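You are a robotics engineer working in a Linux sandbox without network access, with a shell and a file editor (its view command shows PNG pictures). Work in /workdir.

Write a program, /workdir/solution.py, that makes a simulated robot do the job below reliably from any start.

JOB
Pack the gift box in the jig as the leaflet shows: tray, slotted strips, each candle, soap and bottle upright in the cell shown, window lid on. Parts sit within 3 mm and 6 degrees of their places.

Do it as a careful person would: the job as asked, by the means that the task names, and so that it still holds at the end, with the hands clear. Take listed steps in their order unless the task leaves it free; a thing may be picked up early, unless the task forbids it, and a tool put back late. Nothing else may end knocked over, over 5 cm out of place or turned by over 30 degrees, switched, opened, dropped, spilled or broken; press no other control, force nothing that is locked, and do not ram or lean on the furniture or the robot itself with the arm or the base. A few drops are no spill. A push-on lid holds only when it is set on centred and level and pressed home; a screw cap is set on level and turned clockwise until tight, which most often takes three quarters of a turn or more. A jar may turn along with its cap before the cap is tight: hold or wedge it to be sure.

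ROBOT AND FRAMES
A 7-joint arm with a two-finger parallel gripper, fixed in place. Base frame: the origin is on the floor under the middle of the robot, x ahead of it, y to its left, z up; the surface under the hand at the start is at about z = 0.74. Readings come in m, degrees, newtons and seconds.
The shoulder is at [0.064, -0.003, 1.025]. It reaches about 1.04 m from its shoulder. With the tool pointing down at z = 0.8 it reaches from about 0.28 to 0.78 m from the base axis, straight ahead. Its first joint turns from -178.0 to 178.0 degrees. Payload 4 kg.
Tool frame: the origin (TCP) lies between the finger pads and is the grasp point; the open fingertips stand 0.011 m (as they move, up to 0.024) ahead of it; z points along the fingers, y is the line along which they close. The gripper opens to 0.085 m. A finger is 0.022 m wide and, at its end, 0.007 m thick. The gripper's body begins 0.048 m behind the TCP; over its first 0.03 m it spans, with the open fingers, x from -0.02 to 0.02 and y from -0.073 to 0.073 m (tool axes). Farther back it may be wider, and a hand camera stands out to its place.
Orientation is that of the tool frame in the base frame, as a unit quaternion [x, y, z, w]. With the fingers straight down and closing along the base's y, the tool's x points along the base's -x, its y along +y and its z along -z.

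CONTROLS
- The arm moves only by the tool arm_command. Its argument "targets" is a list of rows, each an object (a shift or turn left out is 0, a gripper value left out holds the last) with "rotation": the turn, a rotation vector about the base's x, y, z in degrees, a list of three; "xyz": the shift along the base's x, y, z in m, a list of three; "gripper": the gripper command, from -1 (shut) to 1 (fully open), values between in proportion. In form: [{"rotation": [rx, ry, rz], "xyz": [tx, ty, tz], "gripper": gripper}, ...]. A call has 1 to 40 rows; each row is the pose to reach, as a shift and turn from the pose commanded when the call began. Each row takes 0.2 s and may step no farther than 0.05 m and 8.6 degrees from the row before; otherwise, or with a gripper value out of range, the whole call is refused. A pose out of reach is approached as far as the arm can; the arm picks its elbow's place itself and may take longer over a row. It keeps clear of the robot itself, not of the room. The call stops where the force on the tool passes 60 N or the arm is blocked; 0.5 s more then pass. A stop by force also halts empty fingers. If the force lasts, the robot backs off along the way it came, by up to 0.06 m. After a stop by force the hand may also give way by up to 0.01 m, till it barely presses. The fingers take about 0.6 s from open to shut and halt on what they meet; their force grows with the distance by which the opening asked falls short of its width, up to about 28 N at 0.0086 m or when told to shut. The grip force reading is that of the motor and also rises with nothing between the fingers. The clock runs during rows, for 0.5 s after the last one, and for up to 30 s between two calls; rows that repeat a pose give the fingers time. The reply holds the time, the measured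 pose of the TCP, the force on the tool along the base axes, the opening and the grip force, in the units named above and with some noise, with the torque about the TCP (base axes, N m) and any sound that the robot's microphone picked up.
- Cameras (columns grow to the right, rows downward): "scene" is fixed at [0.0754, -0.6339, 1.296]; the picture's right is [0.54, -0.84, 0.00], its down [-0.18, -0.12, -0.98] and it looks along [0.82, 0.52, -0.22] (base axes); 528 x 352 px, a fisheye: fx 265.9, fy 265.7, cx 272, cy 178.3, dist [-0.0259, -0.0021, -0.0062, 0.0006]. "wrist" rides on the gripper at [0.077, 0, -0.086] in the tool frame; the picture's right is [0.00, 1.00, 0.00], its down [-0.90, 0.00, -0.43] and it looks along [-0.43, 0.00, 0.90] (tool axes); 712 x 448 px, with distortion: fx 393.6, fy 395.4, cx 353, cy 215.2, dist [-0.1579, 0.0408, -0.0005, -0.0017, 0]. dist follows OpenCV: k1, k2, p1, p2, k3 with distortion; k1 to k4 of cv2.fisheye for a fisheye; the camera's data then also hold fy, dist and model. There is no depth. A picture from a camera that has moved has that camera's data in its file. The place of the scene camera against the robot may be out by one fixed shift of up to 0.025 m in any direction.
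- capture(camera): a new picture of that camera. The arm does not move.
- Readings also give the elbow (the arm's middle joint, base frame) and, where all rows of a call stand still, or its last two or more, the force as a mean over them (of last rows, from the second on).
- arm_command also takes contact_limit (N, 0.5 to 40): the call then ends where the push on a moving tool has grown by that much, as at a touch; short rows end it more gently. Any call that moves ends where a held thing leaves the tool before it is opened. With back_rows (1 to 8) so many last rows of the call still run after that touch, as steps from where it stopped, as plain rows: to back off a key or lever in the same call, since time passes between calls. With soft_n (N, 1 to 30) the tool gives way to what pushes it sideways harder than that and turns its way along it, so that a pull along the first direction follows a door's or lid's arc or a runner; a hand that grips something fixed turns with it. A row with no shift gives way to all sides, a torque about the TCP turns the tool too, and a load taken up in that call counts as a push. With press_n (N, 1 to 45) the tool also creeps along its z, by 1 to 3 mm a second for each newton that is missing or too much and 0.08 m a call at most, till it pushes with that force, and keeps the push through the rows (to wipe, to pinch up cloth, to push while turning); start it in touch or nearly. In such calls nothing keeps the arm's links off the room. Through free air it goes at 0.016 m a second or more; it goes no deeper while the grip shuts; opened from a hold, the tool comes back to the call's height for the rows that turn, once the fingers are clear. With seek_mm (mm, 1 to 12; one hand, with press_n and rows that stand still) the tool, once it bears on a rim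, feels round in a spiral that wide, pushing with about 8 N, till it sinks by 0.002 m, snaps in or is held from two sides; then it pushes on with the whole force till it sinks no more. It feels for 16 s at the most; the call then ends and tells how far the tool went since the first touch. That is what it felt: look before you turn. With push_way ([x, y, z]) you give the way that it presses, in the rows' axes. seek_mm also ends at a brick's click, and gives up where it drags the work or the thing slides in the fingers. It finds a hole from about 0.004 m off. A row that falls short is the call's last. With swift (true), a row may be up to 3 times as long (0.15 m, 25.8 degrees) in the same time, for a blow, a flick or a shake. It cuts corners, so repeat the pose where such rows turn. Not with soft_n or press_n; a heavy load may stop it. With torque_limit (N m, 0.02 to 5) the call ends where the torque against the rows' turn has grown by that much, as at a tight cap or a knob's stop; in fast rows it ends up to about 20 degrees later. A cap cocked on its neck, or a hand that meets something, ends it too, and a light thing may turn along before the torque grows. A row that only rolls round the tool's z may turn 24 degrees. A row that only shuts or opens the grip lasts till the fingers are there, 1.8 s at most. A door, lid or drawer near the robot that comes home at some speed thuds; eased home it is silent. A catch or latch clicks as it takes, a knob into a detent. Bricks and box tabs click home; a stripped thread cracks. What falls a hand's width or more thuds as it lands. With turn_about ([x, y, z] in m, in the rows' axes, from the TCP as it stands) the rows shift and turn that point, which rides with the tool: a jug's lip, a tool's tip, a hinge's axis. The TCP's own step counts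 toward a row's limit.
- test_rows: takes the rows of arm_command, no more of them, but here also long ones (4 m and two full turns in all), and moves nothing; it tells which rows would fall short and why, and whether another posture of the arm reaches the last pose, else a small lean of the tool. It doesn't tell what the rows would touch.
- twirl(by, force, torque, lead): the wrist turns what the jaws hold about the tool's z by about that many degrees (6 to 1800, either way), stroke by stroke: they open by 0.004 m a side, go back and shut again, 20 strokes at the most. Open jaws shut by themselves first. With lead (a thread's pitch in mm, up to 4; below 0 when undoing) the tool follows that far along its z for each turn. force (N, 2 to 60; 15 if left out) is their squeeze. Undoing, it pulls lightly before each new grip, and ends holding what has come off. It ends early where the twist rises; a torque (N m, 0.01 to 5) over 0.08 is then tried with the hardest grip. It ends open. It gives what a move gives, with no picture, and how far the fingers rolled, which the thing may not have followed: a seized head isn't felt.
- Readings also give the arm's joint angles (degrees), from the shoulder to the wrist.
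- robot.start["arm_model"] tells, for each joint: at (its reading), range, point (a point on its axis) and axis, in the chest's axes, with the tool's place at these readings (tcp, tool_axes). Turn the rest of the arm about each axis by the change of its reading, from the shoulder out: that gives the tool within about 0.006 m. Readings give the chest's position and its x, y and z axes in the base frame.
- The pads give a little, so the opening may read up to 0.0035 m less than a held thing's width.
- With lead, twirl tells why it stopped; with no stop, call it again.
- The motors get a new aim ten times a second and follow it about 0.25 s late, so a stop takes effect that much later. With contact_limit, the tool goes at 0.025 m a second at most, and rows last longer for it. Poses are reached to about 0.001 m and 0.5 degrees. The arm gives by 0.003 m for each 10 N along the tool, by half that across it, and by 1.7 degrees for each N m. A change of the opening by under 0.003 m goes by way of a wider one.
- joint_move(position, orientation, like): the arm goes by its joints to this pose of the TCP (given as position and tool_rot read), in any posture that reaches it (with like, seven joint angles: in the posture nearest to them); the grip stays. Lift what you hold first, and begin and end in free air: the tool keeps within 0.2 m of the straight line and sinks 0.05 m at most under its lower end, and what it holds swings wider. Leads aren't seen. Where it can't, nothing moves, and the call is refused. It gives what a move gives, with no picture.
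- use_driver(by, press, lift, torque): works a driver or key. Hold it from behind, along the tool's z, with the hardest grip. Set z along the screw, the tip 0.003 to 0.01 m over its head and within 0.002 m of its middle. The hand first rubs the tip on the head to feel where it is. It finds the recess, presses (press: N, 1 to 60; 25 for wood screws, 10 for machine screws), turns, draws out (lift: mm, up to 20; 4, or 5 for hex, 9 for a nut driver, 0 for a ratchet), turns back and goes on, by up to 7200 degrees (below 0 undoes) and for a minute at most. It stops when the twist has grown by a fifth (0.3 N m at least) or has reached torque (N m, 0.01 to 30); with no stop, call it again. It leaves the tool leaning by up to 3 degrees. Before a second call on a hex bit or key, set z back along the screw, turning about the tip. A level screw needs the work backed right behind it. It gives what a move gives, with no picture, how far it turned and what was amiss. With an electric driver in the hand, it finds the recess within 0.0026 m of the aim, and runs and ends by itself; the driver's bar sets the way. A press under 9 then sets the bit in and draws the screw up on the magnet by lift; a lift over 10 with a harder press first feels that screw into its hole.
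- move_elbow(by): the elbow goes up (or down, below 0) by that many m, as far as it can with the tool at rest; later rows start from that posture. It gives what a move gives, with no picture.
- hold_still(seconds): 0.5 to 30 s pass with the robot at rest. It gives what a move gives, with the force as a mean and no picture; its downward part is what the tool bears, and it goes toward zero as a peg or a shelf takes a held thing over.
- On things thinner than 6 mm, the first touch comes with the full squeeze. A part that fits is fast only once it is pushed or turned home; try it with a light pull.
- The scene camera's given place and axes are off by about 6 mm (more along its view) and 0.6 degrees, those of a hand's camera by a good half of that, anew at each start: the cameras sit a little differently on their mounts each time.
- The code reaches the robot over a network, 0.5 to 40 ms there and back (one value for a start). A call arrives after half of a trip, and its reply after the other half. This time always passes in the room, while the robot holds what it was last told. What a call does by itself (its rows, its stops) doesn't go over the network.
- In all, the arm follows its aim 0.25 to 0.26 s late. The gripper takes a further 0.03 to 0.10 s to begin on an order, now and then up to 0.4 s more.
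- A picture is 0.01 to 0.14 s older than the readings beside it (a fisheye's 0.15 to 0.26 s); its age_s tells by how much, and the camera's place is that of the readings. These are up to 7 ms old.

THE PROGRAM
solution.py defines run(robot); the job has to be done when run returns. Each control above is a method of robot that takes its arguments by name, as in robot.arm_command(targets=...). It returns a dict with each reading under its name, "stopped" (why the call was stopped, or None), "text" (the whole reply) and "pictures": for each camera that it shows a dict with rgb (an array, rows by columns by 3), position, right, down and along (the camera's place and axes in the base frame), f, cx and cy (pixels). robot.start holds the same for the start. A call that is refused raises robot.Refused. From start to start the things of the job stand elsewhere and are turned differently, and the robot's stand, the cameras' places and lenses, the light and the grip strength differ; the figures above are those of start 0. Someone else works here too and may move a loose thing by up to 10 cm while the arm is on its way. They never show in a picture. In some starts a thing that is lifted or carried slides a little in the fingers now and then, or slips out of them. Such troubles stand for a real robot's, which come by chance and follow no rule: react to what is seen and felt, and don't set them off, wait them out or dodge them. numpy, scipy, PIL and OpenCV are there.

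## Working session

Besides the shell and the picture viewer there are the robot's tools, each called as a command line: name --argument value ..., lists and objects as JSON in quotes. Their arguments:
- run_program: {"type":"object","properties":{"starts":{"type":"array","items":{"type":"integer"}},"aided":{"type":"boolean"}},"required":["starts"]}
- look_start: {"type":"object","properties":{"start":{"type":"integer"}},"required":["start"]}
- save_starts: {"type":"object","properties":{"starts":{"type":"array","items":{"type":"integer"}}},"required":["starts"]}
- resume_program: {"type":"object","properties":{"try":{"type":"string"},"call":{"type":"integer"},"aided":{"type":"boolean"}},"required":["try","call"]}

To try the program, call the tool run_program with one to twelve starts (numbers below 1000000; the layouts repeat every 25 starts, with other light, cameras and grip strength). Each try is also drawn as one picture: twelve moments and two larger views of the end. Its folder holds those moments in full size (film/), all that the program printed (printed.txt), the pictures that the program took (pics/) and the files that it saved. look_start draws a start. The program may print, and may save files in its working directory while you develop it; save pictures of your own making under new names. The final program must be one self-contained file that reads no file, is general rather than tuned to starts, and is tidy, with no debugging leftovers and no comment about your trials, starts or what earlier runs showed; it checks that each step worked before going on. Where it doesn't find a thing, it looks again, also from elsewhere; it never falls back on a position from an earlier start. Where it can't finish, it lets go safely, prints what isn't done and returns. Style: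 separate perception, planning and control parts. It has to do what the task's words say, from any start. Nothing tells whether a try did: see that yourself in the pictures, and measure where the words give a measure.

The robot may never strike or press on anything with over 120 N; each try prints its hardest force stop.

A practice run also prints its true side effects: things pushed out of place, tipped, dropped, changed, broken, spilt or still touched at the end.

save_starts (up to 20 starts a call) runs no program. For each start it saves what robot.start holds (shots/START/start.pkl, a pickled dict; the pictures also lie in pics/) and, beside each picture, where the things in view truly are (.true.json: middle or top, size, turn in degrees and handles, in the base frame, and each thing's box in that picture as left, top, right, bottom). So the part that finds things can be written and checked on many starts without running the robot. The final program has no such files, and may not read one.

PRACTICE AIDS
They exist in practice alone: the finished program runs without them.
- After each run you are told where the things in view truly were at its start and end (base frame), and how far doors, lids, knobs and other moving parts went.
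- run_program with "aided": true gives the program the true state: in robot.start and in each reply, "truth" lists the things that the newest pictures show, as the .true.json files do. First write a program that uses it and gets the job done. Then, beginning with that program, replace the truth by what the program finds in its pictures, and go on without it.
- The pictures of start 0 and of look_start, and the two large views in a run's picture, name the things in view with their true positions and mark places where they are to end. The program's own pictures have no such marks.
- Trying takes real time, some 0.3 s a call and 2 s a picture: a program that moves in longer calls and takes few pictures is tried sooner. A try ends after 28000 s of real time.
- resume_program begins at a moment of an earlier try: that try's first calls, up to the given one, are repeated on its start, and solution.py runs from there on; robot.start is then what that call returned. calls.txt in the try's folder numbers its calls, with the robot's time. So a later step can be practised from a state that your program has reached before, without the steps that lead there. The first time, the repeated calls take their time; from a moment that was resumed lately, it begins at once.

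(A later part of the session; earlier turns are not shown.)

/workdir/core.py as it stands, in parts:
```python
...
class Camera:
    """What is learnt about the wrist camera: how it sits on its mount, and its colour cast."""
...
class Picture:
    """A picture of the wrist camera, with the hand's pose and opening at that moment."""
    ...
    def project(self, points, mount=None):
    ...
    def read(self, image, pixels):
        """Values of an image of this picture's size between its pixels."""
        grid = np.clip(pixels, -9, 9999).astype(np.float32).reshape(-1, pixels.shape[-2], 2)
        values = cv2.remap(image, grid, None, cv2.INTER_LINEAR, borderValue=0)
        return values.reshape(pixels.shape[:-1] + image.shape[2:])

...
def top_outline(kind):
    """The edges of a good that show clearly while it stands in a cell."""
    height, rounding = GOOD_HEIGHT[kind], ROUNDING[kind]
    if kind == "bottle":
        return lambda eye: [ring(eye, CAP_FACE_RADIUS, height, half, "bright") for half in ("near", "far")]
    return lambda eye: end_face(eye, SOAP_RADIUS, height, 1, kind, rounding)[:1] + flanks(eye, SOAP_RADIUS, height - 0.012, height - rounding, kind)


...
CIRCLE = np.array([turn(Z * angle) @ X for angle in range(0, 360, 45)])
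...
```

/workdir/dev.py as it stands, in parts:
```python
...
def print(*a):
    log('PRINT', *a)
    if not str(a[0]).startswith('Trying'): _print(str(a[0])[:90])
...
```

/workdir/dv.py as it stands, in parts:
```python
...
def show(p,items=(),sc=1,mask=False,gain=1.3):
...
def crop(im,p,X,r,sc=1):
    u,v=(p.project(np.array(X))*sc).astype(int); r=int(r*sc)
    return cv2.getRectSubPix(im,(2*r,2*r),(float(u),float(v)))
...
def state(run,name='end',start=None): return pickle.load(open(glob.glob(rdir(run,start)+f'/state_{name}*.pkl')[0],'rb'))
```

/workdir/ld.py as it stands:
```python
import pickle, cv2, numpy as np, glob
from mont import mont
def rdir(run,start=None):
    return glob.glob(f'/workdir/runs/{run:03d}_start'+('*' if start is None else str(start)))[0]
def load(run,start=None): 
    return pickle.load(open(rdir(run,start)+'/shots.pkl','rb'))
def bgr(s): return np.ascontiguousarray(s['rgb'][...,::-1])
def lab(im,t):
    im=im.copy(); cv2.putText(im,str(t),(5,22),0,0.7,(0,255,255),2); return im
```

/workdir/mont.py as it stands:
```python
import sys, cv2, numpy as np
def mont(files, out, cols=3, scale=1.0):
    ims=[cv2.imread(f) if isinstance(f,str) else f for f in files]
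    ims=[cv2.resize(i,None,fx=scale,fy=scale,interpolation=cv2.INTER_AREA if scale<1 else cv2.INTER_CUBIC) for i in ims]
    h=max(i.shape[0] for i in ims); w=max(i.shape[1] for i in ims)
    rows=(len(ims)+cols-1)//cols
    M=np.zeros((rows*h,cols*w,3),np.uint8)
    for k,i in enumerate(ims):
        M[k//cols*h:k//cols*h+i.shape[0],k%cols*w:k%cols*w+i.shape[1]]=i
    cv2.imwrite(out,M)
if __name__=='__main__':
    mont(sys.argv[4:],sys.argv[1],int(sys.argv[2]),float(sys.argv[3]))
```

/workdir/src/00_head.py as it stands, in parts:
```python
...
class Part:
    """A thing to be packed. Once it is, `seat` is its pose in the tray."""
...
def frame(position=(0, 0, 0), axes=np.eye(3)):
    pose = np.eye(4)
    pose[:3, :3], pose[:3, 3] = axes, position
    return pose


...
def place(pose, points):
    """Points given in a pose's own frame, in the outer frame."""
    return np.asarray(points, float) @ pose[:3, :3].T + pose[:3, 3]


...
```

```bash
cd /workdir && cat src/50_job.py
```

```text
# ======================================================================================
# The job: looking round
# ======================================================================================

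ATTEMPTS = 6
BENCH_VIEWS = [(0.04, -0.07), (0.14, 0.12), (0.38, 0.10), (0.36, -0.07), (-0.30, -0.06), (-0.28, 0.14)]


class Explorer:
    """Moves about without touching anything, and keeps what is known about the bench."""

    def __init__(self, robot):
        self.hand = Hand(robot)
        self.bench = self.jig = self.pad = self.plan = self.layout = self.tray = self.lid = None
        self.strips, self.goods = [], []
        self.held = self.in_hand = None

    def parts(self, but=None):
        return [part for part in [self.tray, self.lid] + self.strips + self.goods if part not in (None, but, self.held)]

    def obstacles(self, but=None):
        things = [solid for part in self.parts(but) if not part.lost for solid in solids(part)]
        return furniture(self.bench, self.jig, self.pad, self.plan) + things

    def travel(self, goal, opening=None):
        points = hand_skin(max(opening or 0, self.hand.opening))
        if self.held:
            points = np.concatenate([points, place(self.in_hand, part_skin(self.held.kind))])
        self.hand.move(route(self.hand.aim, goal, points, self.obstacles()), opening)

    def view(self, target, distance, **way):
        self.travel(viewpoint(target, distance, self.obstacles(), **way), None if self.held else WIDE_OPEN)
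        return self.hand.look()

    def view_bench(self, x, y, distance, **way):
        return self.view(place(self.bench, (x, y, 0)), distance, **way)

    def locate_jig(self):
        for azimuth in (30, 0, 60, 15, 45):
            self.hand.swing_to(from_polar((azimuth, 0.58, 1.15, 0, -25, 0)))
            pictures = [self.hand.look()]
            self.bench = self.jig = find_jig(pictures)
            if self.jig is None:
                continue
            pictures += [self.view_bench(0, 0, 0.36, spin=spin, pitch=pitch) for spin, pitch in ((80, 12), (0, -25), (-80, 12))]
            fit = calibrate_on_jig(self.jig, pictures)
            if fit.support > 0.5:
                self.bench = self.jig = fit.pose
                return
        raise Trouble("the jig was not found")

    def read_leaflet(self):
        for x, distance, spin in ((0.11, 0.29, -80), (0.06, 0.30, -50), (0.16, 0.27, -100), (0.1, 0.36, 0)):
            pictures = [self.view(place(self.bench, (x, 0.23, 0.025)), distance, spin=spin, pitch=-15, lean=30)]
            self.plan = find_plan(pictures, self.bench)
            self.layout = self.plan is not None and read_plan(pictures, self.plan)
            if self.layout:
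                return
        raise Trouble("the leaflet could not be read")

    def locate_rack_and_lid(self):
        for shift in (0.0, 0.05, -0.05):
            pictures = [self.view_bench(-0.33, y + shift, distance) for y, distance in ((0.17, 0.45), (-0.06, 0.33))]
            rack, lid = find_rack(pictures, self.bench), find_lid(pictures, place(self.bench, (-0.33, 0.15, 0)), 0.25)
            if rack and lid:
                self.strips, self.lid = [Part(kind, pose) for kind, pose in zip(RACK, rack)], Part("lid", lid.pose)
                self.pad = level(rack[2], TABLE_HEIGHT + PAD_THICKNESS)
                return
        raise Trouble("the strips or the lid were not found")

    def locate_tray_and_goods(self):
        pictures = []
        for shift in (0.0, 0.06, -0.06):
            pictures += [self.view_bench(x + shift, y - shift / 2, 0.44) for x, y in BENCH_VIEWS[:4]]
            tray = find_tray(pictures, place(self.bench, (0.3, 0.1, 0)), 0.3)
            self.goods = find_goods(pictures, place(self.bench, (0.18, -0.02, 0)), 0.45)
            if tray and len(self.goods) >= len(self.layout):
                break
        if not tray:
            raise Trouble("the tray was not found")
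        self.tray = Part("tray", tray.pose)

    def spot(self, part):
        """Look for a part from where the hand is. Returns whether it is still about where it was."""
        before, pose = part.pose, refit(part, [self.hand.look()])
        part.lost = pose is None
        if part.lost:
            return False
        part.pose = nearest_likeness(Part(part.kind, pose), before)
        shift, swing = apart(part.pose, before)
        return shift < 12 * MM and swing < 15

    def seek(self, part):
        """Look for a lost part, first around where it was and then all over the bench."""
        near = [(*local(self.bench, part.middle)[:2], 0.36, spin) for spin in (-45, 45)]
        wide = [(x, y, 0.44, 0) for x, y in BENCH_VIEWS]
        pictures = []
        for views, within in ((near, 0.2), (wide, 0.7)):
            pictures += [self.view_bench(x, y, distance, spin=spin) for x, y, distance, spin in views]
            pose = find_part(part, pictures, within, [other for other in self.parts(part) if other.kind == part.kind])
            if pose is not None:
                part.pose, part.lost = pose, False
                return
        raise Trouble(f"the {part.kind} was not found")

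    def measure_jig(self):
        """The jig is loose. Find it again, and return the picture of it."""
        picture = self.view(self.jig[:3, 3], 0.27, spin=polar(self.hand.aim)[3])
        pose = refit_jig(self.jig, [picture])
        if pose is None:
            pictures = [self.view(self.jig[:3, 3], 0.45, spin=spin) for spin in (-45, 45)]
            pose = find_jig(pictures)
            if pose is None:
                raise Trouble("the jig was not seen")
            self.jig = pose
            picture = self.view(self.jig[:3, 3], 0.27)
            pose = refit_jig(self.jig, [picture])
        self.jig = self.jig if pose is None else pose
        return picture

    def measure_tray(self):
        """Measure the jig and the tray in it, and return the picture of them."""
        picture = self.measure_jig()
        pose = refit(Part("tray", self.jig), [picture])
        if pose is None:
            raise Trouble("the tray was not seen in the jig")
        self.move_tray(pose)
        return picture

    def track_tray(self, picture):
        """Correct the tray's pose from a picture taken close above it. Returns whether it was seen."""
        covers = [good for good in self.goods if good.seat is not None and good is not self.held]
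        if self.held in self.goods:
            covers.append(Part(self.held.kind, picture.tool @ self.in_hand))
        pose = refit_rim(self.tray.pose, [picture], [strip for strip in self.strips if strip.seat is not None], covers)
        if pose is not None:
            self.move_tray(pose)
        return pose is not None

    def move_tray(self, pose):
        self.tray.pose = pose
        for part in self.parts():
            if part.seat is not None:
                part.pose = pose @ part.seat


# ======================================================================================
# The job: taking things and putting them down
# ======================================================================================

DIP, DIP_GAP = 10 * MM, {"long": 1.0 * MM, "short": 1.8 * MM}
CIRCLE = np.array([turn(Z * angle) @ X for angle in range(0, 360, 45)])


class Handler(Explorer):
    """Takes parts, carries them and fits them in."""

    def __init__(self, robot):
        super().__init__(robot)
        self.grip = self.origin = None

    def holding(self):
        return self.hand.squeezing and 0.55 * self.grip.width < self.hand.opening < self.grip.approach - 3 * MM

    def carrying(self, pose):
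        """The pose of the tool that brings the held part to a pose."""
        return pose @ inverse(self.in_hand)

    def places_for(self, part):
        if part is self.tray:
            return [self.origin]
        return free_places(part.kind, resting_places(part.kind, self.pad), self.obstacles(but=part))

    def fetch(self, part, goal):
        """Take a part so that it can go to its goal; if need be, move it to a better place first."""
        for _ in range(ATTEMPTS):
            if part.lost:
                self.seek(part)
            obstacles, stop = self.obstacles(but=part), None
            choice = choose_grip(part, goal, grips(part.kind), obstacles, self.hand.aim)
            if choice.grip is None and part is not self.tray:
                choice, stop = choose_detour(part, goal, self.places_for(part), obstacles, self.hand.aim)
            if choice.grip is None:
                part.lost = True
                raise Trouble(f"there is no way to grasp the {part.kind}")
            part.pose = choice.pose
            self.travel(raised(part.pose @ choice.grip.tool, HOVER), choice.grip.approach)
            if self.spot(part):
                self.take(part, choice.grip)
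                if stop is None:
                    return
                self.put_down([stop])
        raise Trouble(f"the {part.kind} could not be taken")

    def take(self, part, grip):
        """From above a part, close the fingers on it."""
        hand, tool = self.hand, part.pose @ grip.tool
        hand.go(raised(tool, 0.028), grip.approach)
        if hand.feel(tool, 4.0) > 5 * MM:
            part.lost = part.seat is None
            raise Trouble(f"the fingers met something on their way to the {part.kind}")
        hand.settle(tool, 2.0 * MM)
        slip = local(tool, hand.pose[:3, 3]) * (1, 0, 1)
        hand.grip(0.0)
        self.held, self.in_hand, self.grip, self.origin = part, shifted(inverse(grip.tool), -slip), grip, part.pose
        if not self.holding():
            raise Trouble(f"the fingers missed the {part.kind}")

    def carry(self, goals):
        """Bring the held part over the easiest of some goals and see how it sits in the fingers.

        Returns the likeness of that goal which it is to take, and the picture.
        """
        kind, hand = self.held.kind, self.hand
        options = [easiest(Part(kind, goal), inverse(self.in_hand), self.grip.release, self.obstacles(), hand.aim,
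                           strict=False, dip=DIP_ANGLE.get(kind, 0.0)) for goal in goals]
        _, goal = min(options, key=lambda option: option[0], default=(np.inf, None))
        if goal is None:
            raise Trouble(f"the hand cannot bring the {kind} to its place")
        self.travel(self.carrying(raised(goal, HOVER)))
        picture = hand.look()
        self.in_hand = inverse(hand.pose) @ refit_held(Part(kind, hand.pose @ self.in_hand), picture)
        return goal, picture

    def carry_to_tray(self, seat):
        """Bring the held part over a seat in the tray, which may have moved. Returns its goal."""
        for _ in range(2):
            goal, picture = self.carry([self.tray.pose @ seat])
            place_in_tray = inverse(self.tray.pose) @ goal
            if self.track_tray(picture):
                return self.tray.pose @ place_in_tray
            self.measure_tray()
        return self.carry([self.tray.pose @ seat])[0]

    def release(self):
        self.hand.grip(self.grip.release)
        self.held.pose, self.held = self.hand.pose @ self.in_hand, None
        self.hand.go(raised(self.hand.aim, HOVER))

    def put_down(self, places):
        part = self.held
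        goal, _ = self.carry(places)
        self.hand.go(self.carrying(raised(goal, 0.03)))
        self.hand.feel(self.carrying(raised(goal, -0.015)), 3.0, step=7 * MM)
        self.release()
        part.lost = part is self.lid

    def square_strip(self):
        """Press the held strip flat onto the pad, and take it anew while it stands between the fingers."""
        hand = self.hand
        goal, _ = self.carry(self.places_for(self.held))
        hand.go(self.carrying(raised(goal, 0.035)))
        hand.feel(self.carrying(raised(goal, -6 * MM)), 12.0, soft_n=1.0)
        hand.grip(7 * MM)
        tool = goal @ self.grip.tool
        hand.settle(shifted(tool, goal[:3, 1] * local(goal, hand.pose[:3, 3])[1]), 1.2 * MM)
        hand.grip(0.0)
        self.in_hand = inverse(self.grip.tool)
        if not self.holding():
            raise Trouble("the fingers missed the strip")

    def set_down(self, goal):
        """From just above it, stand the held part exactly at its goal."""
        hand, tool = self.hand, self.carrying(goal)
        early = hand.feel(raised(tool, 4 * MM), 3.0, step=10 * MM)
        if early > 12 * MM:
            raise Trouble(f"the {self.held.kind} met something on its way down")
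        if hand.stopped:
            tool = raised(tool, hand.pose[2, 3] - tool[2, 3])
        for _ in range(3):
            hand.settle(raised(tool, 3.5 * MM), 1.2 * MM)
            hand.feel(raised(tool, -6 * MM), 2.0, step=5 * MM)
            if norm(hand.pose[:2, 3] - tool[:2, 3]) < 1.2 * MM:
                break

    def nudge(self, part, goal):
        """Shift a part by a few millimetres."""
        choice = choose_grip(part, goal, grips(part.kind), self.obstacles(but=part), self.hand.aim)
        if choice.grip is None:
            return
        goal, part.pose = goal @ inverse(nearest_likeness(part, goal)) @ choice.pose, choice.pose
        self.travel(raised(part.pose @ choice.grip.tool, HOVER), choice.grip.approach)
        self.take(part, choice.grip)
        self.set_down(goal)
        self.release()

    def lower_onto(self, goal, entry, force):
        """Lower the held tray or lid into a close fit that begins `entry` above its goal.

        Where a side catches, the torque tells which one, and the part is slid off that edge.
        """
        hand, tool = self.hand, self.carrying(goal)
        half, sense = (LID_HALF, 1) if self.held is self.lid else (TRAY_HALF, -1)
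        hand.go(raised(tool, entry + 5 * MM))
        hand.settle(raised(tool, entry + 5 * MM), 0.8 * MM)
        if hand.feel(raised(tool, entry - 8 * MM), 2.0, step=6 * MM) > 16 * MM:
            raise Trouble(f"something lies under the {self.held.kind}")
        for _ in range(7):
            if hand.pose[2, 3] > tool[2, 3] + entry - 6 * MM:
                hand.press([hand.aim] * 4, -Z, 3.5)
            if hand.pose[2, 3] < tool[2, 3] + entry - 6 * MM:
                hand.feel(raised(hand.aim, tool[2, 3] - 5 * MM - hand.aim[2, 3]), force, step=6 * MM, soft_n=1.0)
                return
            share = local(goal, hand.bearing_point(goal[2, 3] + entry))[:2] / half
            step = goal[:3, :2] @ (sense * np.sign(share) * (np.abs(share) > 0.75 * np.abs(share).max())) * 0.6 * MM
            if norm((hand.pose[:3, 3] + 3 * step - tool[:3, 3])[:2]) > 6 * MM:
                break
            hand.press([shifted(hand.aim, k * step) for k in (1, 2, 3, 3)], -Z, 2.0)
        raise Trouble(f"the {self.held.kind} does not go in")

    def slot_in(self, goal):
        """Dip one end of the held strip, keep it against the wall, lower the other end and push both home."""
        hand, kind, along, across = self.hand, self.held.kind, goal[:3, 0], goal[:3, 1]
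        end, angle = X * STRIP_LENGTH[kind] / 2, DIP_ANGLE[kind]
        for gap in DIP_GAP[kind] + np.array([0, 0.8, 1.6]) * MM:
            on_rim = shifted(goal, Z * (TRAY_HEIGHT - TRAY_FLOOR) - along * gap)
            tipped = swung(on_rim, place(on_rim, end), across * angle)
            above, dipped = (self.carrying(tipped @ frame(Z * height)) for height in (4 * MM, -DIP))
            hand.go(above)
            hand.settle(above)
            if hand.feel(dipped, 3.0, step=7 * MM) < 3 * MM:
                break
        else:
            raise Trouble("the strip's first end missed its place")
        wiggle = (0, 0, 1.5, 3, 1.5, 0, -1.5, -3, -1.5, 0) if kind == "long" else (0, 0, 0)
        hand.press([shifted(hand.aim, across * side * MM) for side in wiggle], along, 1.6)
        if (hand.pose[:3, 3] - dipped[:3, 3]) @ along > 12 * MM:
            raise Trouble("the strip did not meet the wall")
        rim = place(hand.aim @ self.in_hand, end + Z * DIP)
        hand.press([swung(hand.aim, rim, -across * angle * share) for share in np.linspace(0.1, 1, 7)], along, 1.6)
        if abs(hand.moment @ across) > 0.35:
            raise Trouble("the strip's second end missed its place")
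        hand.go(shifted(hand.aim, -along * 1.6 * MM))
        self.push_home(self.carrying(goal)[2, 3])

    def push_home(self, height):
        """Push the held strip down, giving way sideways; where it catches on a slot's mouth, rub it round."""
        hand = self.hand
        for radius in (1.3 * MM, 2.2 * MM, 3 * MM, None):
            hand.feel(raised(hand.aim, height - hand.aim[2, 3] - 4 * MM), 10.0, soft_n=1.0)
            if not self.holding():
                raise Trouble("the strip slipped")
            if hand.pose[2, 3] < height + 5 * MM:
                return
            if radius:
                caught = hand.pose
                for part in np.split(CIRCLE * radius, 4):
                    hand.press([frame((*(caught[:3, 3] + offset)[:2], hand.aim[2, 3]), caught[:3, :3]) for offset in part], -Z, 3.0)
                    if hand.pose[2, 3] < caught[2, 3] - 3 * MM:
                        break
        raise Trouble("the strip did not go down")

    def back_off(self):
        """After a mishap, get the hand back into free air."""
        hand = self.hand
        hand.relax()
        if self.held and not self.holding():
            self.held.pose, self.held.lost, self.held.seat = hand.pose @ self.in_hand, True, None
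            self.held = None
            if hand.opening > 1.5 * MM:
                hand.grip(self.grip.approach)
        if hand.pose[2, 3] < CRUISE_HEIGHT + 0.04:
            hand.feel(raised(hand.aim, 0.04), 15.0, step=10 * MM, soft_n=1.0)
            hand.aim = hand.pose


# ======================================================================================
# The job: the steps of the leaflet
# ======================================================================================

def misplacement(pose, goal, half=(0.0, 0.0)):
    """How far the worst corner of a part lies beside its place."""
    corners = np.array(list(product((-half[0], half[0]), (-half[1], half[1]), [0.0])))
    return norm((place(pose, corners) - place(goal, corners))[:, :2]).max()


class Packer(Handler):
    """Each step may be run again after any mishap, and ends only when its result has been checked."""

    def steps(self):
        yield "finding the jig", self.locate_jig
        yield "reading the leaflet", self.read_leaflet
        yield "finding the strips and the lid", self.locate_rack_and_lid
        yield "finding the tray and the goods", self.locate_tray_and_goods
        yield "putting the tray into the jig", self.pack_tray
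        for index, y in ((4, 0.5), (3, -0.5)):
            yield "setting in a long strip", partial(self.pack_strip, index, frame((0, y * CELL, TRAY_FLOOR)))
        for index, x in ((2, -1), (1, 0), (0, 1)):
            yield "setting in a short strip", partial(self.pack_strip, index, flat((x * CELL, 0, TRAY_FLOOR), 90))
        yield "centring the tray", self.centre_tray
        for cell in product(range(3), range(4)):
            yield f"filling row {cell[0] + 1}, column {cell[1] + 1}", partial(self.pack_good, cell)
        yield "checking the goods", self.check_goods
        yield "putting the lid on", self.pack_lid

    def persist(self, step):
        for attempts_left in reversed(range(ATTEMPTS + 2)):
            try:
                return step()
            except Trouble as trouble:
                self.back_off()
                if not attempts_left:
                    raise
                print(f"Trying again: {trouble}.")

    def empty_hand(self):
        if self.held:
            self.put_down(self.places_for(self.held))

    def pack_tray(self):
        if self.origin is not None:
            self.empty_hand()
            self.measure_jig()
        self.fetch(self.tray, self.jig)
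        self.lower_onto(self.carry([self.jig])[0], BLOCK_HEIGHT, 5.0)
        self.release()
        self.measure_tray()
        if apart(self.tray.pose, self.jig)[0] > 4.5 * MM or tilt(self.tray.pose) > 1.5:
            raise Trouble("the tray does not sit in the jig")

    def pack_strip(self, index, seat):
        strip = self.strips[index]
        if strip.seat is not None:
            return
        if self.held:
            self.square_strip()
        else:
            self.fetch(strip, self.tray.pose @ seat)
        self.slot_in(self.carry_to_tray(seat))
        strip.seat = seat
        self.release()

    def centre_tray(self):
        """The tray has some play between the jig's blocks."""
        if self.held:
            self.release()
        for _ in range(2):
            self.measure_tray()
            if misplacement(self.tray.pose, self.jig, TRAY_HALF - CELL / 2) < 1.5 * MM:
                return
            self.nudge(self.tray, self.jig)
        self.measure_tray()

    def choose_good(self, kind, goal):
        """A good that is lost or lies on the tray goes first, and otherwise the handiest."""
        def cost(good):
            if good.lost or outside(*local(self.tray.pose, good.middle)[:2], TRAY_HALF) < 0:
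                return -1
            return choose_grip(good, goal, grips(kind), self.obstacles(but=good), self.hand.aim).cost

        if not any(good.kind == kind and good.seat is None for good in self.goods):
            self.goods.append(Part(kind, self.bench @ frame(X * 0.3), lost=True))
        return min((good for good in self.goods if good.kind == kind and good.seat is None), key=cost)

    def pack_good(self, cell):
        seat = frame(cell_centre(*cell) + Z * TRAY_FLOOR)
        if self.held:
            self.held.seat = None
            self.empty_hand()
        good = next((good for good in self.goods if good.seat is not None and np.allclose(good.seat, seat)), None)
        if good is None:
            good = self.choose_good(self.layout[cell], self.tray.pose @ seat)
            self.fetch(good, self.tray.pose @ seat)
            goal = self.carry_to_tray(seat)
            if self.hand.feel(self.carrying(raised(goal, TRAY_HEIGHT + 6 * MM)), 3.0, step=10 * MM) > 5 * MM:
                raise Trouble(f"something lies in the {good.kind}'s way")
            self.set_down(goal)
            good.seat = seat
            self.release()
            picture = self.hand.look()
        else:
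            picture = self.view(good.top, 0.18)
        for _ in range(3):
            if self.measure_good(good, picture) < 1.7 * MM:
                return
            self.nudge(good, self.tray.pose @ seat)
            picture = self.hand.look()

    def measure_good(self, good, picture):
        """How far a packed good stands from the middle of its cell."""
        self.track_tray(picture)
        goal = self.tray.pose @ good.seat
        pose = refit_in_cell(Part(good.kind, goal), [picture])
        if pose is None:
            good.lost, good.seat = True, None
            raise Trouble(f"the {good.kind} does not stand in its cell")
        good.pose = pose
        return misplacement(pose, goal)

    def check_goods(self):
        picture = self.measure_tray()
        for cell, kind in self.layout.items():
            goal = self.tray.pose @ frame(cell_centre(*cell) + Z * TRAY_FLOOR)
            pose = refit_in_cell(Part(kind, goal), [picture])
            if self.held or pose is None or misplacement(pose, goal) > 2.3 * MM:
                self.pack_good(cell)

    def pack_lid(self):
        seat = frame(Z * TRAY_STEP)
        if self.held:
            self.empty_hand()
            self.measure_tray()
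        self.fetch(self.lid, self.tray.pose @ seat)
        self.lower_onto(self.carry([self.tray.pose @ seat])[0], TRAY_HEIGHT - TRAY_STEP, 12.0)
        self.release()
        self.view(self.lid.top, 0.27, spin=polar(self.hand.aim)[3])
        if not self.spot(self.lid) or norm(self.lid.pose[:3, 3] - place(self.tray.pose, Z * TRAY_STEP)) > 5 * MM or tilt(self.lid.pose) > 1.5:
            raise Trouble("the lid does not sit on the tray")


def run(robot):
    packer = Packer(robot)
    steps = list(packer.steps())
    for index, (_, step) in enumerate(steps):
        try:
            packer.persist(step)
        except Trouble as trouble:
            print(f"Stopped: {trouble}. Not done: {'; '.join(name for name, _ in steps[index:])}.")
            return
    print("The gift box is packed.")
```

```bash
cd /workdir && for f in build.py dev.py fault.py res.py lg.sh tr.sh tt.py ed.py dv.py t10.py t7.py exp/drops.py exp/m.py exp/lid.py; do echo "=== $f"; cat $f; done
```

```text
=== build.py
import glob,sys
def core(): return ''.join(open(f).read() for f in sorted(glob.glob('/workdir/src/[0-9]*.py'))).rstrip()+'\n'
def write():
    import os
    t=f'/workdir/core{os.getpid()}.tmp'; open(t,'w').write(core()); os.replace(t,'/workdir/core.py')
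if __name__=='__main__':
    s=core(); open('/workdir/core.py','w').write(s)
    if len(sys.argv)>1:
        open('/workdir/solution.py','w').write(s+''.join('\n\n'+open(f).read() for f in sys.argv[1:] if f!='final'))
=== dev.py
import pickle as _pk, time as _tm, traceback as _tb, re as _re, zlib as _zl
np.set_printoptions(precision=4, suppress=True, linewidth=200)
_SHOTS, _T0, _JOB, _N = [], _tm.time(), [], [0]
def ps(T): return 'None' if T is None else f'{(T[:3,3]*1000).round(1)} yaw {bearing(T[:3,0]):.2f} lean {turn_vector(T[:3,:3]@turn(Z*-bearing(T[:3,0])))[:2].round(2)}'
def pj(T): return ps(T if T is None or _JOB[0].jig is None else inverse(_JOB[0].jig) @ T)
def log(*a):
    with open('log.txt', 'a') as f: f.write(_re.sub(r'\[ +', '[', _re.sub(r'(?<=\S) +', ' ', ' '.join(map(str, a)))) + '\n')
def _stack():
    return '>'.join(f.name for f in _tb.extract_stack() if f.name in _NAMES)
_call0 = Hand._call
def _call(self, control, **k):
    r = _call0(self, control, **k); _N[0] += 1
    if control == 'capture':
        c = dict(r['pictures']['wrist']); T = camera_pose(c) @ self.tool_in_camera
        c.update(tag=_stack(), tp=T[:3,3], tR=T[:3,:3], w=self.opening, truth=r.get('truth'), call=_N[0], mount=self.camera.mount.copy(), jig=_JOB[0].jig)
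        _SHOTS.append(c); log(f'#{_N[0]} PIC {len(_SHOTS)-1} {_stack()}')
    else:
        e = ''
        if control == 'arm_command':
            row = k['targets'][-1]; want = frame(self.aim[:3,3] + row['xyz'], turn(row['rotation']) @ self.aim[:3,:3])
            e = f'n{len(k["targets"])} e{(local(want,self.pose[:3,3])*1000).round(1)} {apart(self.pose,want)[1]:.1f}'
        p = self.pose[:3,3] if _JOB[0].jig is None else local(_JOB[0].jig, self.pose[:3,3])
        log(f'#{_N[0]} t{r["time"]:.0f} {_stack()} {e} p{(p*1000).round(1)} F{(self.force@self.pose[:3,:3]).round(1)} M{(self.moment@self.pose[:3,:3]).round(2)} w{self.opening*1000:.1f}', ('STOP ' + _re.sub('the force on the tool changed by.*', 'touch', str(self.stopped)).replace('stopped in ', '')) if self.stopped else '', [l for l in r['text'].split('\n') if 'sound' in l or 'hear' in l] or '')
    return r
Hand._call = _call
_NAMES = {n for c in (Explorer, Handler, Packer, Hand) for n in vars(c)} - {'persist', '_call', 'follow', 'move', 'look', 'view_bench', 'view', 'go', 'carry_to_tray'}
_fit0 = fit_edges
_FITS = []
def fit_edges(guess, outline, pictures, reach, slack, calibrate=False):
    f = _fit0(guess, outline, pictures, reach, slack, calibrate); _FITS.append(f); return f
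def _wrap(name):
    f0 = globals()[name]
    def f(part, *a, **k):
        n = len(_FITS); r = f0(part, *a, **k)
        if not isinstance(part, Part): part = Part('tray' if 'rim' in name else 'jig', part)
        d = '' if r is None else f'moved {(local(part.pose, r[:3,3])*1000).round(1)} {turn_vector(part.pose[:3,:3].T@r[:3,:3]).round(1)}'
        if _SHOTS: _SHOTS[-1].setdefault('fits', []).append((part.kind, part.pose.copy(), r, name))
        log('   ', name, part.kind, pj(r), d, ' '.join(f'{x.support:.2f}/{x.count}' for x in _FITS[n:][-6:])); return r
    globals()[name] = f
for _n in ('refit', 'refit_held', 'refit_in_cell', 'refit_rim', 'refit_jig', 'find_part'): _wrap(_n)
_init0 = Explorer.__init__
def _init(self, robot): _JOB.append(self); self.jig = None; _init0(self, robot)
Explorer.__init__ = _init
_tinit = Trouble.__init__
def _trouble(self, *a): _tinit(self, *a); log('TROUBLE', *a, '|', _stack())
_print = print
def print(*a):
    log('PRINT', *a)
    if not str(a[0]).startswith('Trying'): _print(str(a[0])[:90])
Trouble.__init__ = _trouble
def _state():
    j = _JOB[0]
    pk = lambda p: None if p is None else (p.kind, p.pose, p.seat, p.lost)
    return dict(bench=j.bench, jig=j.jig, pad=j.pad, plan=j.plan, layout=j.layout, tray=pk(j.tray), lid=pk(j.lid), strips=[pk(p) for p in j.strips], goods=[pk(p) for p in j.goods], mount=j.hand.camera.mount, cast=j.hand.camera.cast)
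_STEP = [0]
def checkpoint(name):
    _pk.dump(dict(_state(), call=_N[0], step=_STEP[0]), open(f'state_{name}.pkl', 'wb')); log('CHECKPOINT', name, _N[0], 'real', round(_tm.time() - _T0))
def restore(job, s):
    A = lambda x: None if x is None else np.array(x)
    un = lambda p: None if p is None else Part(p[0], A(p[1]), A(p[2]), p[3])
    job.bench, job.jig, job.pad, job.plan, job.layout = A(s['bench']), A(s['jig']), A(s['pad']), A(s['plan']), s['layout']
    job.tray, job.lid, job.strips, job.goods = un(s['tray']), un(s['lid']), [un(p) for p in s['strips']], [un(p) for p in s['goods']]
    job.hand.camera.mount, job.hand.camera.cast = np.array(s['mount']), np.array(s['cast']); _STEP[0] = s['step']
_persist0 = Packer.persist
def _persist(self, step):
    r = _persist0(self, step); _STEP[0] += 1; checkpoint(f's{_STEP[0]:02d}'); return r
Packer.persist = _persist
def go_on(job, skip=()):
    for i, (_, step) in enumerate(job.steps()):
        if i >= _STEP[0]:
            if i in skip: _STEP[0] += 1
            else: job.persist(step)
_main = run
def run(robot):
    try: _main(robot)
    except Exception: log(_tb.format_exc()); _print(_tb.format_exc()[-130:])
    finally:
        _pk.dump(_SHOTS, open('shots.pkl', 'wb'))
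        if _JOB: checkpoint('end')
=== fault.py
# practice only: let go of the held part at a random row of a carry
import random as _rnd
_RATE, _LIMIT = {}, {}
_call1 = Hand._call
def _call2(self, control, **k):
    j = _JOB[0]; st = _stack()
    if control == 'arm_command' and j.held is not None and st.endswith('carry>travel') and 'put_down' not in st and 'square' not in st:
        kind = 'good' if j.held.kind in GOOD_HEIGHT else 'strip' if j.held.kind in STRIP_LENGTH else j.held.kind
        if _rnd.random() < _RATE.get(kind, 0) and _LIMIT.get(kind, 99) > 0:
            _LIMIT[kind] = _LIMIT.get(kind, 99) - 1
            rows = k['targets']; at = _rnd.randrange(min(2, len(rows) - 1), len(rows))
            for r in rows[at:]: r['gripper'] = 2 * (j.grip.width + 0.008) / WIDE_OPEN - 1
            log('DROP', j.held.kind, at, len(rows))
            k['targets'] = rows[:at + 5]
            _call1(self, control, **k)
            r = _call1(self, control, targets=[{'xyz': [0, 0, 0], 'rotation': [0, 0, 0], 'gripper': -1}])
            self.stopped = 'the held thing left the tool (injected)'
            return r
    return _call1(self, control, **k)
Hand._call = _call2
=== res.py
"res.py RUN START CHECKPOINTNAME body.py : body defines go(job)"
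import sys,glob,pickle,numpy as np,build
run,start,name,body=sys.argv[1:5]
f=sorted(glob.glob(f'runs/{int(run):03d}_start{start}/state_{name}*.pkl'))[0]; s=pickle.load(open(f,'rb'))
def L(x):
    if isinstance(x,np.ndarray): return x.tolist()
    if isinstance(x,dict): return {k:L(v) for k,v in x.items()}
    if isinstance(x,(list,tuple)): return [L(v) for v in x]
    return x
src=build.core()+'\n\n'+open('dev.py').read()+'\n'+open(body).read()+f'''
_STATE={L(s)!r}
class _R:
    def __init__(s,r):
        s._r=r; s.start=dict(r.arm_command(targets=[{{}}])); s.start['pictures']=r.capture(camera='wrist')['pictures']
    def __getattr__(s,n): return getattr(s._r,n)
def _main(robot):
    job=Packer(_R(robot)); restore(job,_STATE); _N[0]=_STATE['call']+2; go(job)
'''
open('solution.py','w').write(src); compile(src,'s','exec'); print('try',f.split('/')[1],'call',s['call'])
=== lg.sh
#!/bin/bash
# lg.sh RUN START FROMPATTERN N EXCLUDE
sed -n "/$3/,\$p" /workdir/runs/$1_start$2/log.txt | grep -v "${5:-ZZZ}" | grep -v 'PRINT' | sed 's/pack_[a-z]*>//; s/^#//; s/ t[0-9]* / /; s/^ *//' | cut -c1-175 | head -${4:-60}
=== tr.sh
#!/bin/bash
# troubles of a run
for d in /workdir/runs/$1_start*; do echo "== ${d##*/}: $(grep -h 'TROUBLE\|Error' $d/log.txt | grep -v 'raise ' | sed 's/TROUBLE //; s/pack_//g; s/; the commanded.*one//' | cut -c1-${2:-90} | uniq -c | sed 's/^ *//' | head -${3:-8} | tr '\n' '|')"; done
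=== tt.py
"tt.py RUN START [kinds]: estimate minus truth, in jig axes"
from dv import *
import sys
NM={'tray':'kraft tray','long':'long strip','short':'short strip','candle':'green candle','soap':'pink soap','bottle':'oil bottle','lid':'window lid'}
def errs(run,start):
    for i,s in enumerate(load(run,start)):
        for k,g,r,name in s.get('fits',[]):
            if k not in NM or not s['truth']: continue
            p=Part(k,g if r is None else r); T=[t for t in s['truth'] if NM[k].split()[-1] in t['name'] and (k not in STRIP_LENGTH or k in t['name'])]
            if not T: continue
            t=min(T,key=lambda t:norm(p.middle-t['centre']))
            yield i,s,k,name,r,(p.middle-t['centre'])@s['jig'][:3,:3]*1000,t,p
if __name__=='__main__':
    for i,s,k,name,r,e,t,p in errs(int(sys.argv[1]),int(sys.argv[2])):
        if not sys.argv[3:] or k in sys.argv[3:]: print(i,s['tag'].split('>')[-1],name,k,'NONE' if r is None else '',e.round(1),'true',(local(s['jig'],t['centre'])*1000).round(1),'tilt',t['tilt'],round(tilt(p.pose),1))
=== ed.py
def sub(f,*pairs):
    s=open(f).read()
    for a,b in zip(pairs[::2],pairs[1::2]):
        assert a in s,(f,a)
        s=s.replace(a,b)
    open(f,'w').write(s)
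def between(f,a,b,new):
    s=open(f).read(); i=s.index(a); j=len(s) if b is None else s.index(b,i+1); open(f,'w').write(s[:i]+new+s[j:])
H,P,T,G,K,L,C,J=['/workdir/src/'+n for n in ('00_head.py','10_picture.py','20_things.py','25_goods.py','27_parts.py','30_planning.py','40_control.py','50_job.py')]
=== dv.py
import build,os,pickle,time
build.write()
from core import *
import core
from data import *
np.set_printoptions(precision=4,suppress=True,linewidth=170)
def pics(S,cam=None):
    cam=cam or Camera(); out=[]
    for s in S:
        p=Picture(s,cam,frame(s['tp'],s['tR']),s['w']); p.tag=s['tag']; out.append(p)
    return out
def show(p,items=(),sc=1,mask=False,gain=1.3):
    im=cv2.resize(np.clip(p.rgb[...,::-1]*gain,0,255).astype(np.uint8),None,fx=sc,fy=sc,interpolation=cv2.INTER_CUBIC)
    if mask:
        cs,_=cv2.findContours(cv2.resize(p.free.astype(np.uint8),None,fx=sc,fy=sc,interpolation=0),cv2.RETR_LIST,cv2.CHAIN_APPROX_SIMPLE); cv2.drawContours(im,cs,-1,(255,255,0))
    for pose,outline in items:
        for e in outline(local(pose,p.eye)):
            if not len(e.points): continue
            for u,v in p.project(place(pose,e.points)):
                if 0<=u<712 and 0<=v<448: cv2.circle(im,(int(((u+.5)*sc-.5)*16),int(((v+.5)*sc-.5)*16)),14,(0,255,255) if e.look=='bright' else (255,255,0),-1,cv2.LINE_AA,4)
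    return im
def crop(im,p,X,r,sc=1):
    u,v=(p.project(np.array(X))*sc).astype(int); r=int(r*sc)
    return cv2.getRectSubPix(im,(2*r,2*r),(float(u),float(v)))
def scene(k):
    P=pics(survey(k)); f=f'/workdir/v/cal{k}.pkl'
    if os.path.exists(f): P[0].camera.mount,jig=pickle.load(open(f,'rb'))
    else:
        jig=calibrate_on_jig(find_jig(P[:1]),[p for p in P if p.tag in('first','jig')]).pose; pickle.dump((P[0].camera.mount,jig),open(f,'wb'))
    return P,jig
def ps(T): return f'{T[:3,3].round(4)} yaw {bearing(T[:3,0]):.2f} tilt {tilt(T):.2f}'
def dimfit(cases,deform,names,reach=0.002,pslack=None,prior=0.002):
    "cases: (pose,outline,pictures); deform(own,d)"
    n=len(names); N=np.eye(n)/prior**2; g=np.zeros(n); med=[]
    for pose,outline,P in cases:
        M=[(p,match_edges(p,pose,outline(local(pose,p.eye)),reach)) for p in P]; M=[(p,x) for p,x in M if x]
        if not M: continue
        def res(v):
            T=nudged(pose,v[:6]); return np.concatenate([((p.project(place(T,deform(own,v[6:])))-px)*nn).sum(1)[ok] for p,(own,px,nn,ok) in M])
        v=np.zeros(6+n); r=res(v); J=np.column_stack([(res(v+1e-6*e)-r)/1e-6 for e in np.eye(6+n)]); w=1/(1+(r/0.8)**2)
        A=J.T@(J*w[:,None]); b=J.T@(w*r); A[:6,:6]+=np.diag(1/(pslack if pslack is not None else slack(5,5,5,3,3,3))**2); Ai=np.linalg.inv(A[:6,:6])
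        N+=A[6:,6:]-A[6:,:6]@Ai@A[:6,6:]; g+=b[6:]-A[6:,:6]@Ai@b[:6]; med.append(np.median(np.abs(r)))
    C=np.linalg.inv(N); d=-C@g
    print(' '.join(f'{a} {x*1e3:+.2f}±{e*1e3:.2f}' for a,x,e in zip(names,d,np.sqrt(np.diag(C)))),'med',np.median(med).round(2)); return d
def sheet(run,idx,start=None,cols=2,sc=1.0,out='v/a.png',draw=True):
    S=load(run,start); ims=[]
    for i in idx:
        s=S[i]; cam=Camera(); cam.mount=s['mount']; p=Picture(s,cam,frame(s['tp'],s['tR']),s['w'])
        it=[(r if r is not None else g,jig_outline if k=="jig" else outline_of(k)) for k,g,r,*_ in s.get('fits',[])] if draw else []
        ims.append(lab(show(p,it),f'{i} {s["tag"]}'))
    mont(ims,out,cols,sc)
def state(run,name='end',start=None): return pickle.load(open(glob.glob(rdir(run,start)+f'/state_{name}*.pkl')[0],'rb'))
=== t10.py
from t7 import *
def known(state):
    parts=[Part(*p) for p in [state['tray'],state['lid']]+state['strips']+state['goods'] if p]
    return parts,furniture(state['bench'],state['jig'],state['pad'],state['plan'])+[s for p in parts if not p.lost for s in solids(p)]
if __name__=='__main__':
  ims=[]; prev=None
  for st,i,S in drops(int(sys.argv[1])):
    if sys.argv[2:] and f'{st}/{i}' not in sys.argv[2:] and str(st) not in sys.argv[2:]: continue
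    P=[pic(s) for s in S]; kind=S[0]['kind']; parts,obs=known(S[0]['state'])
    if i==0: prev=[]
    for p in parts:
        if p.kind in STRIP_LENGTH and not p.lost and p.seat is None:
            r=refit(p,P)
            if r is not None: p.pose=r
    obs=furniture(*[S[0]['state'][k] for k in('bench','jig','pad','plan')])+[s for p in parts if not p.lost for s in solids(p)]
    obs+=[s for p in prev or [] for s in solids(p)]
    K=[p for p in parts if not p.lost]+[Part("jig",S[0]["state"]["jig"])]+(prev or []); t=time.time(); pose=find_strip(kind,[unexplained(p,K) for p in P],obs); t=time.time()-t
    T=[x for s in S for x in s['truth'] if x['name']==kind+' strip']
    im=show(P[1],[(pose,loose_strip_outline(kind))] if pose is not None else [])
    if pose is None: print(st,i,kind,'NONE',round(t,1))
    else:
        p=Part(kind,pose); x=min(T,key=lambda x:norm(p.middle-x['centre'])); print(st,i,kind,((p.middle-x['centre'])*1000).round(1),'tilt',round(tilt(pose)),x['tilt'],round(t,1))
        if norm(p.middle-x['centre'])<.007 and prev is not None: prev.append(p)
    ims.append(lab(im[:330,130:600].copy(),f'{st}/{i} {kind}'))
  mont(ims[:24],'v/a.png',4,0.75)
=== t7.py
from dv import *
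import sys,glob,re
def drops(run):
    for d in sorted(glob.glob(f'runs/{run:03d}_start*')):
        st=int(d.split('start')[1]); S=[s for s in load(run,st) if s['tag']=='drop']
        for i in range(0,len(S)-2,3): yield st,i//3,S[i:i+3]
def pic(s):
    cam=Camera(); cam.mount=s['mount']; cam.cast=s['state']['cast']; return Picture(s,cam,frame(s['tp'],s['tR']),s['w'])
if __name__=='__main__':
    ims=[]
    for st,i,S in drops(int(sys.argv[1])):
        ims.append(lab(show(pic(S[1]))[:400,30:680].copy(),f'{st}/{i} {S[0]["kind"]}'))
    mont(ims[:24],'v/a.png',4,0.56)
=== exp/drops.py
STEREO=((80,12),(0,-35),(-80,12))
def shots(job,part,tag):
    mid=(part.middle+job.origin[:3,3])/2; mid[2]=0.76
    if norm(part.middle-mid)>.15: mid=part.middle+unit(mid-part.middle)*.15; mid[2]=0.76
    for spin,pitch in STEREO: job.view(mid,0.38,spin=spin,pitch=pitch); _SHOTS[-1].update(tag=tag,kind=part.kind,state=_pk.loads(_pk.dumps(_state())),mid=mid)
def attempt(job,step,rate):
    _RATE.clear(); _RATE.update(rate); lost=[p for p in job.parts() if p.lost]
    for _ in range(3):
        try: return step()
        except Trouble:
            part=job.held; job.back_off()
            if part and part.lost:
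                shots(job,part,'drop'); part.seat=frame(Z*-1); return
def _main(robot):
    job=Packer(robot); steps=[s for _,s in job.steps()]
    for s in steps[:4]: job.persist(s)
    mode=MODE
    if mode=='tray': return attempt(job,steps[4],{'tray':1})
    job.persist(steps[4])
    n=_rnd.choice((0,2)) if mode=='strip' else 5
    for i in range(5): attempt(job,steps[5+i],{'strip':i>=n})
    if mode=='good':
        for s in steps[11:23]: attempt(job,s,{'good':.7})
=== exp/m.py
MODE='good'
=== exp/lid.py
_bp=Hand.bearing_point
def _b(self,h):
    r=_bp(self,h); log('   BEAR',(local(_JOB[0].jig,r)*1000).round(0)); return r
Hand.bearing_point=_b
def go(job):
    hand=job.hand; job.view(job.jig[:3,3],.2)
    seat=frame(Z*TRAY_STEP); job.measure_tray()
    job.fetch(job.lid,job.tray.pose@seat); goal=job.carry([job.tray.pose@seat])[0]; entry=.02
    for off in [(0,0,0),(3,0,0),(0,3,0),(-2.5,-2.5,0),(2.5,-2.5,0),(-3,1,0),(0,2,.7),(2,1,-.7)]:
        g=goal@flat((off[0]*MM,off[1]*MM,0),off[2]); log('OFF',off); tool=job.carrying(g)
        try: job.lower_onto(g,entry,10.)
        except Trouble: pass
        log('DOWN',((hand.pose[2,3]-tool[2,3])*1000).round(1))
        hand.feel(raised(hand.aim,tool[2,3]+entry+8*MM-hand.aim[2,3]),10,soft_n=1.); hand.aim=hand.pose
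```

```bash
cd /workdir && cat data.py | head -60; ./tr.sh 026 120 20; grep -n "refit_in_cell" runs/026_start*/log.txt | grep -c None; grep -B3 "refit_in_cell.*None" runs/026_start*/log.txt | cut -c1-200 | grep "PIC\|None"
```

```text
from ld import *
import os
def survey(k):
    if k==0: return load(10,25)
    if k in(3,5): return load(8,k)
    return load(9 if k<15 else 10,k)
def truth(S):
    T={}
    for s in S:
        for t in s['truth']: T[(t['name'],tuple(t['centre']))]=t
    return list(T.values())
== 026_start1: 1 the bottle does not stand in its cell | good>measure_good|1 a move ended early (stopped in row 11: the held thing left the tool) | good>carry>travel|1 a move ended early (stopped in row 14: the held thing left the tool) | good>carry>travel|1 the fingers met something on their way to the candle | good>fetch>take|
== 026_start2: 1 the bottle does not stand in its cell | good>measure_good|1 the lid does not sit on the tray | lid|
== 026_start3: 1 the strip's second end missed its place | strip>slot_in|7 the tray was not seen in the jig | strip>measure_tray|
== 026_start4: 1 a move ended early (stopped in row 8: the held thing left the tool) | strip>carry>travel|7 the short was not found | strip>fetch>seek|
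4
runs/026_start1/log.txt-#294 PIC 52 pack_good
runs/026_start1/log.txt:    refit_in_cell bottle None 0.28/10
runs/026_start1/log.txt:    refit_in_cell soap None 0.00/0
runs/026_start2/log.txt-#203 PIC 37 pack_good
runs/026_start2/log.txt:    refit_in_cell bottle None 0.31/11
runs/026_start2/log.txt-#430 PIC 81 check_goods>measure_tray>measure_jig
runs/026_start2/log.txt:    refit_in_cell soap None 0.00/0
```

```bash
cd /workdir && cat ld.py; cat > t11.py <<'E'
from dv import *
import sys
def pic(s):
    cam=Camera(); cam.mount=s['mount']; return Picture(s,cam,frame(s['tp'],s['tR']),s['w'])
ims=[]
for st,i in ((1,52),(2,37),(2,81)):
    S=load(26,st); s=S[i]; p=pic(s)
    for k,g,r,name in s['fits']:
        if name=='refit_in_cell' and r is None:
            im=show(p,[(g,top_outline(k))],sc=2); ims.append(crop(im,p,Part(k,g).top,100,2))
mont(ims,'v/a.png',3,1)
E
python3 t11.py
```

```text
import pickle, cv2, numpy as np, glob
from mont import mont
def rdir(run,start=None):
    return glob.glob(f'/workdir/runs/{run:03d}_start'+('*' if start is None else str(start)))[0]
def load(run,start=None): 
    return pickle.load(open(rdir(run,start)+'/shots.pkl','rb'))
def bgr(s): return np.ascontiguousarray(s['rgb'][...,::-1])
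def lab(im,t):
    im=im.copy(); cv2.putText(im,str(t),(5,22),0,0.7,(0,255,255),2); return im
```

View /workdir/v/a.png

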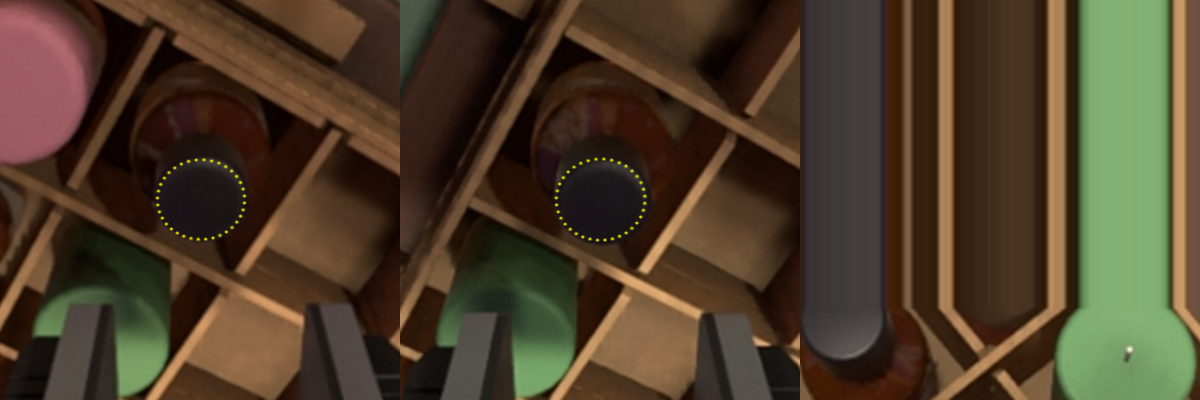

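```bash
cd /workdir && ls runs | sed 's/_start/ /' | awk '{a[$1]=a[$1]" "$2} END{for(k in a)print k,a[k]}' | sort | tail -14; cat > t11.py <<'E'
from dv import *
import sys
def pic(s,cast=None):
    cam=Camera(); cam.mount=s['mount']; cam.cast=cast; return Picture(s,cam,frame(s['tp'],s['tR']),s['w'])
def cases(runs,fname,kinds):
  for run in runs:
    for d in sorted(glob.glob(f'runs/{run:03d}_start*')):
        st=int(d.split('start')[1])
        try: S=load(run,st); cast=state(run,'end',st)['cast']
        except Exception: continue
        for i,s in enumerate(S):
            for f in s.get('fits',[]):
                if len(f)==4 and f[3]==fname and f[0] in kinds: yield f'{run}/{st}/{i}',s,pic(s,cast),f
if __name__=='__main__':
  for n,s,p,(k,g,r,_) in cases((21,22,23,25,26),'refit_in_cell',['bottle']):
    T=g if r is None else r
    c=lambda rad,z: np.median(p.read(p.chroma,p.project(place(T,CIRCLE*rad+Z*z))),axis=0).round(2)
    print(n,r is None,c(.005,.06),np.median(p.read(p.rgb,p.project(place(T,CIRCLE*.005+Z*.06))),axis=0).round(0),c(.014,.06))
E
python3 t11.py | awk 'NR%2==0' | head -50
```

```text
016  1 4
017  1
018  16
019  1 15 4 7
020  26 27 28 29 30 31 32 33
021  26 29 37 40
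022  26 29 37
023  26 29 37
024  27 28 30 32 33
025  27 28 30
026  1 2 3 4
027  2
028  2
029  2
22/26/36 False [ 0.09 -0.06] [45. 41. 38.] [ 0.89 -0.84]
22/26/44 False [ 0.1  -0.05] [47. 43. 39.] [ 0.84 -0.81]
22/26/59 False [ 0.09 -0.06] [54. 49. 45.] [ 0.83 -0.76]
22/26/66 False [ 0.1  -0.06] [42. 38. 35.] [ 0.88 -0.6 ]
22/26/72 False [ 0.11 -0.06] [43. 38. 35.] [ 0.84 -0.71]
22/26/78 False [ 0.09 -0.06] [43. 38. 35.] [ 0.72 -0.56]
22/26/84 True [ 0.1  -0.05] [42. 37. 35.] [ 0.84 -0.42]
22/26/94 True [ 0.1  -0.06] [42. 38. 34.] [ 0.79 -0.59]
22/26/104 True [ 0.11 -0.04] [39. 35. 32.] [ 0.77 -0.69]
25/30/67 True [ 0.62 -0.44] [66. 29. 19.] [ 0.3  -0.38]
26/1/35 False [ 0.09 -0.06] [45. 40. 38.] [ 0.86 -0.66]
26/1/42 False [ 0.09 -0.05] [51. 45. 44.] [ 0.82 -0.73]
26/1/60 False [ 0.09 -0.06] [61. 54. 51.] [ 0.77 -0.7 ]
26/1/85 False [ 0.11 -0.04] [53. 46. 45.] [ 0.46 -0.45]
26/1/86 False [ 0.16 -0.01] [28. 23. 23.] [ 0.81 -0.57]
26/1/87 False [ 0.08 -0.06] [85. 76. 72.] [ 0.74 -0.42]
26/2/48 False [ 0.1  -0.04] [38. 35. 34.] [ 0.81 -0.62]
26/2/56 False [ 0.09 -0.05] [48. 45. 44.] [ 0.6 -0.5]
26/2/58 False [ 0.09 -0.05] [45. 42. 41.] [ 0.77 -0.54]
26/2/74 False [ 0.09 -0.05] [50. 46. 46.] [ 0.83 -0.56]
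26/2/82 False [0.16 0.01] [22. 19. 20.] [ 0.86 -0.73]
26/2/82 False [ 0.11 -0.04] [31. 28. 27.] [ 0.64 -0.41]
26/2/84 False [ 0.09 -0.05] [47. 43. 42.] [ 0.8  -0.68]
```

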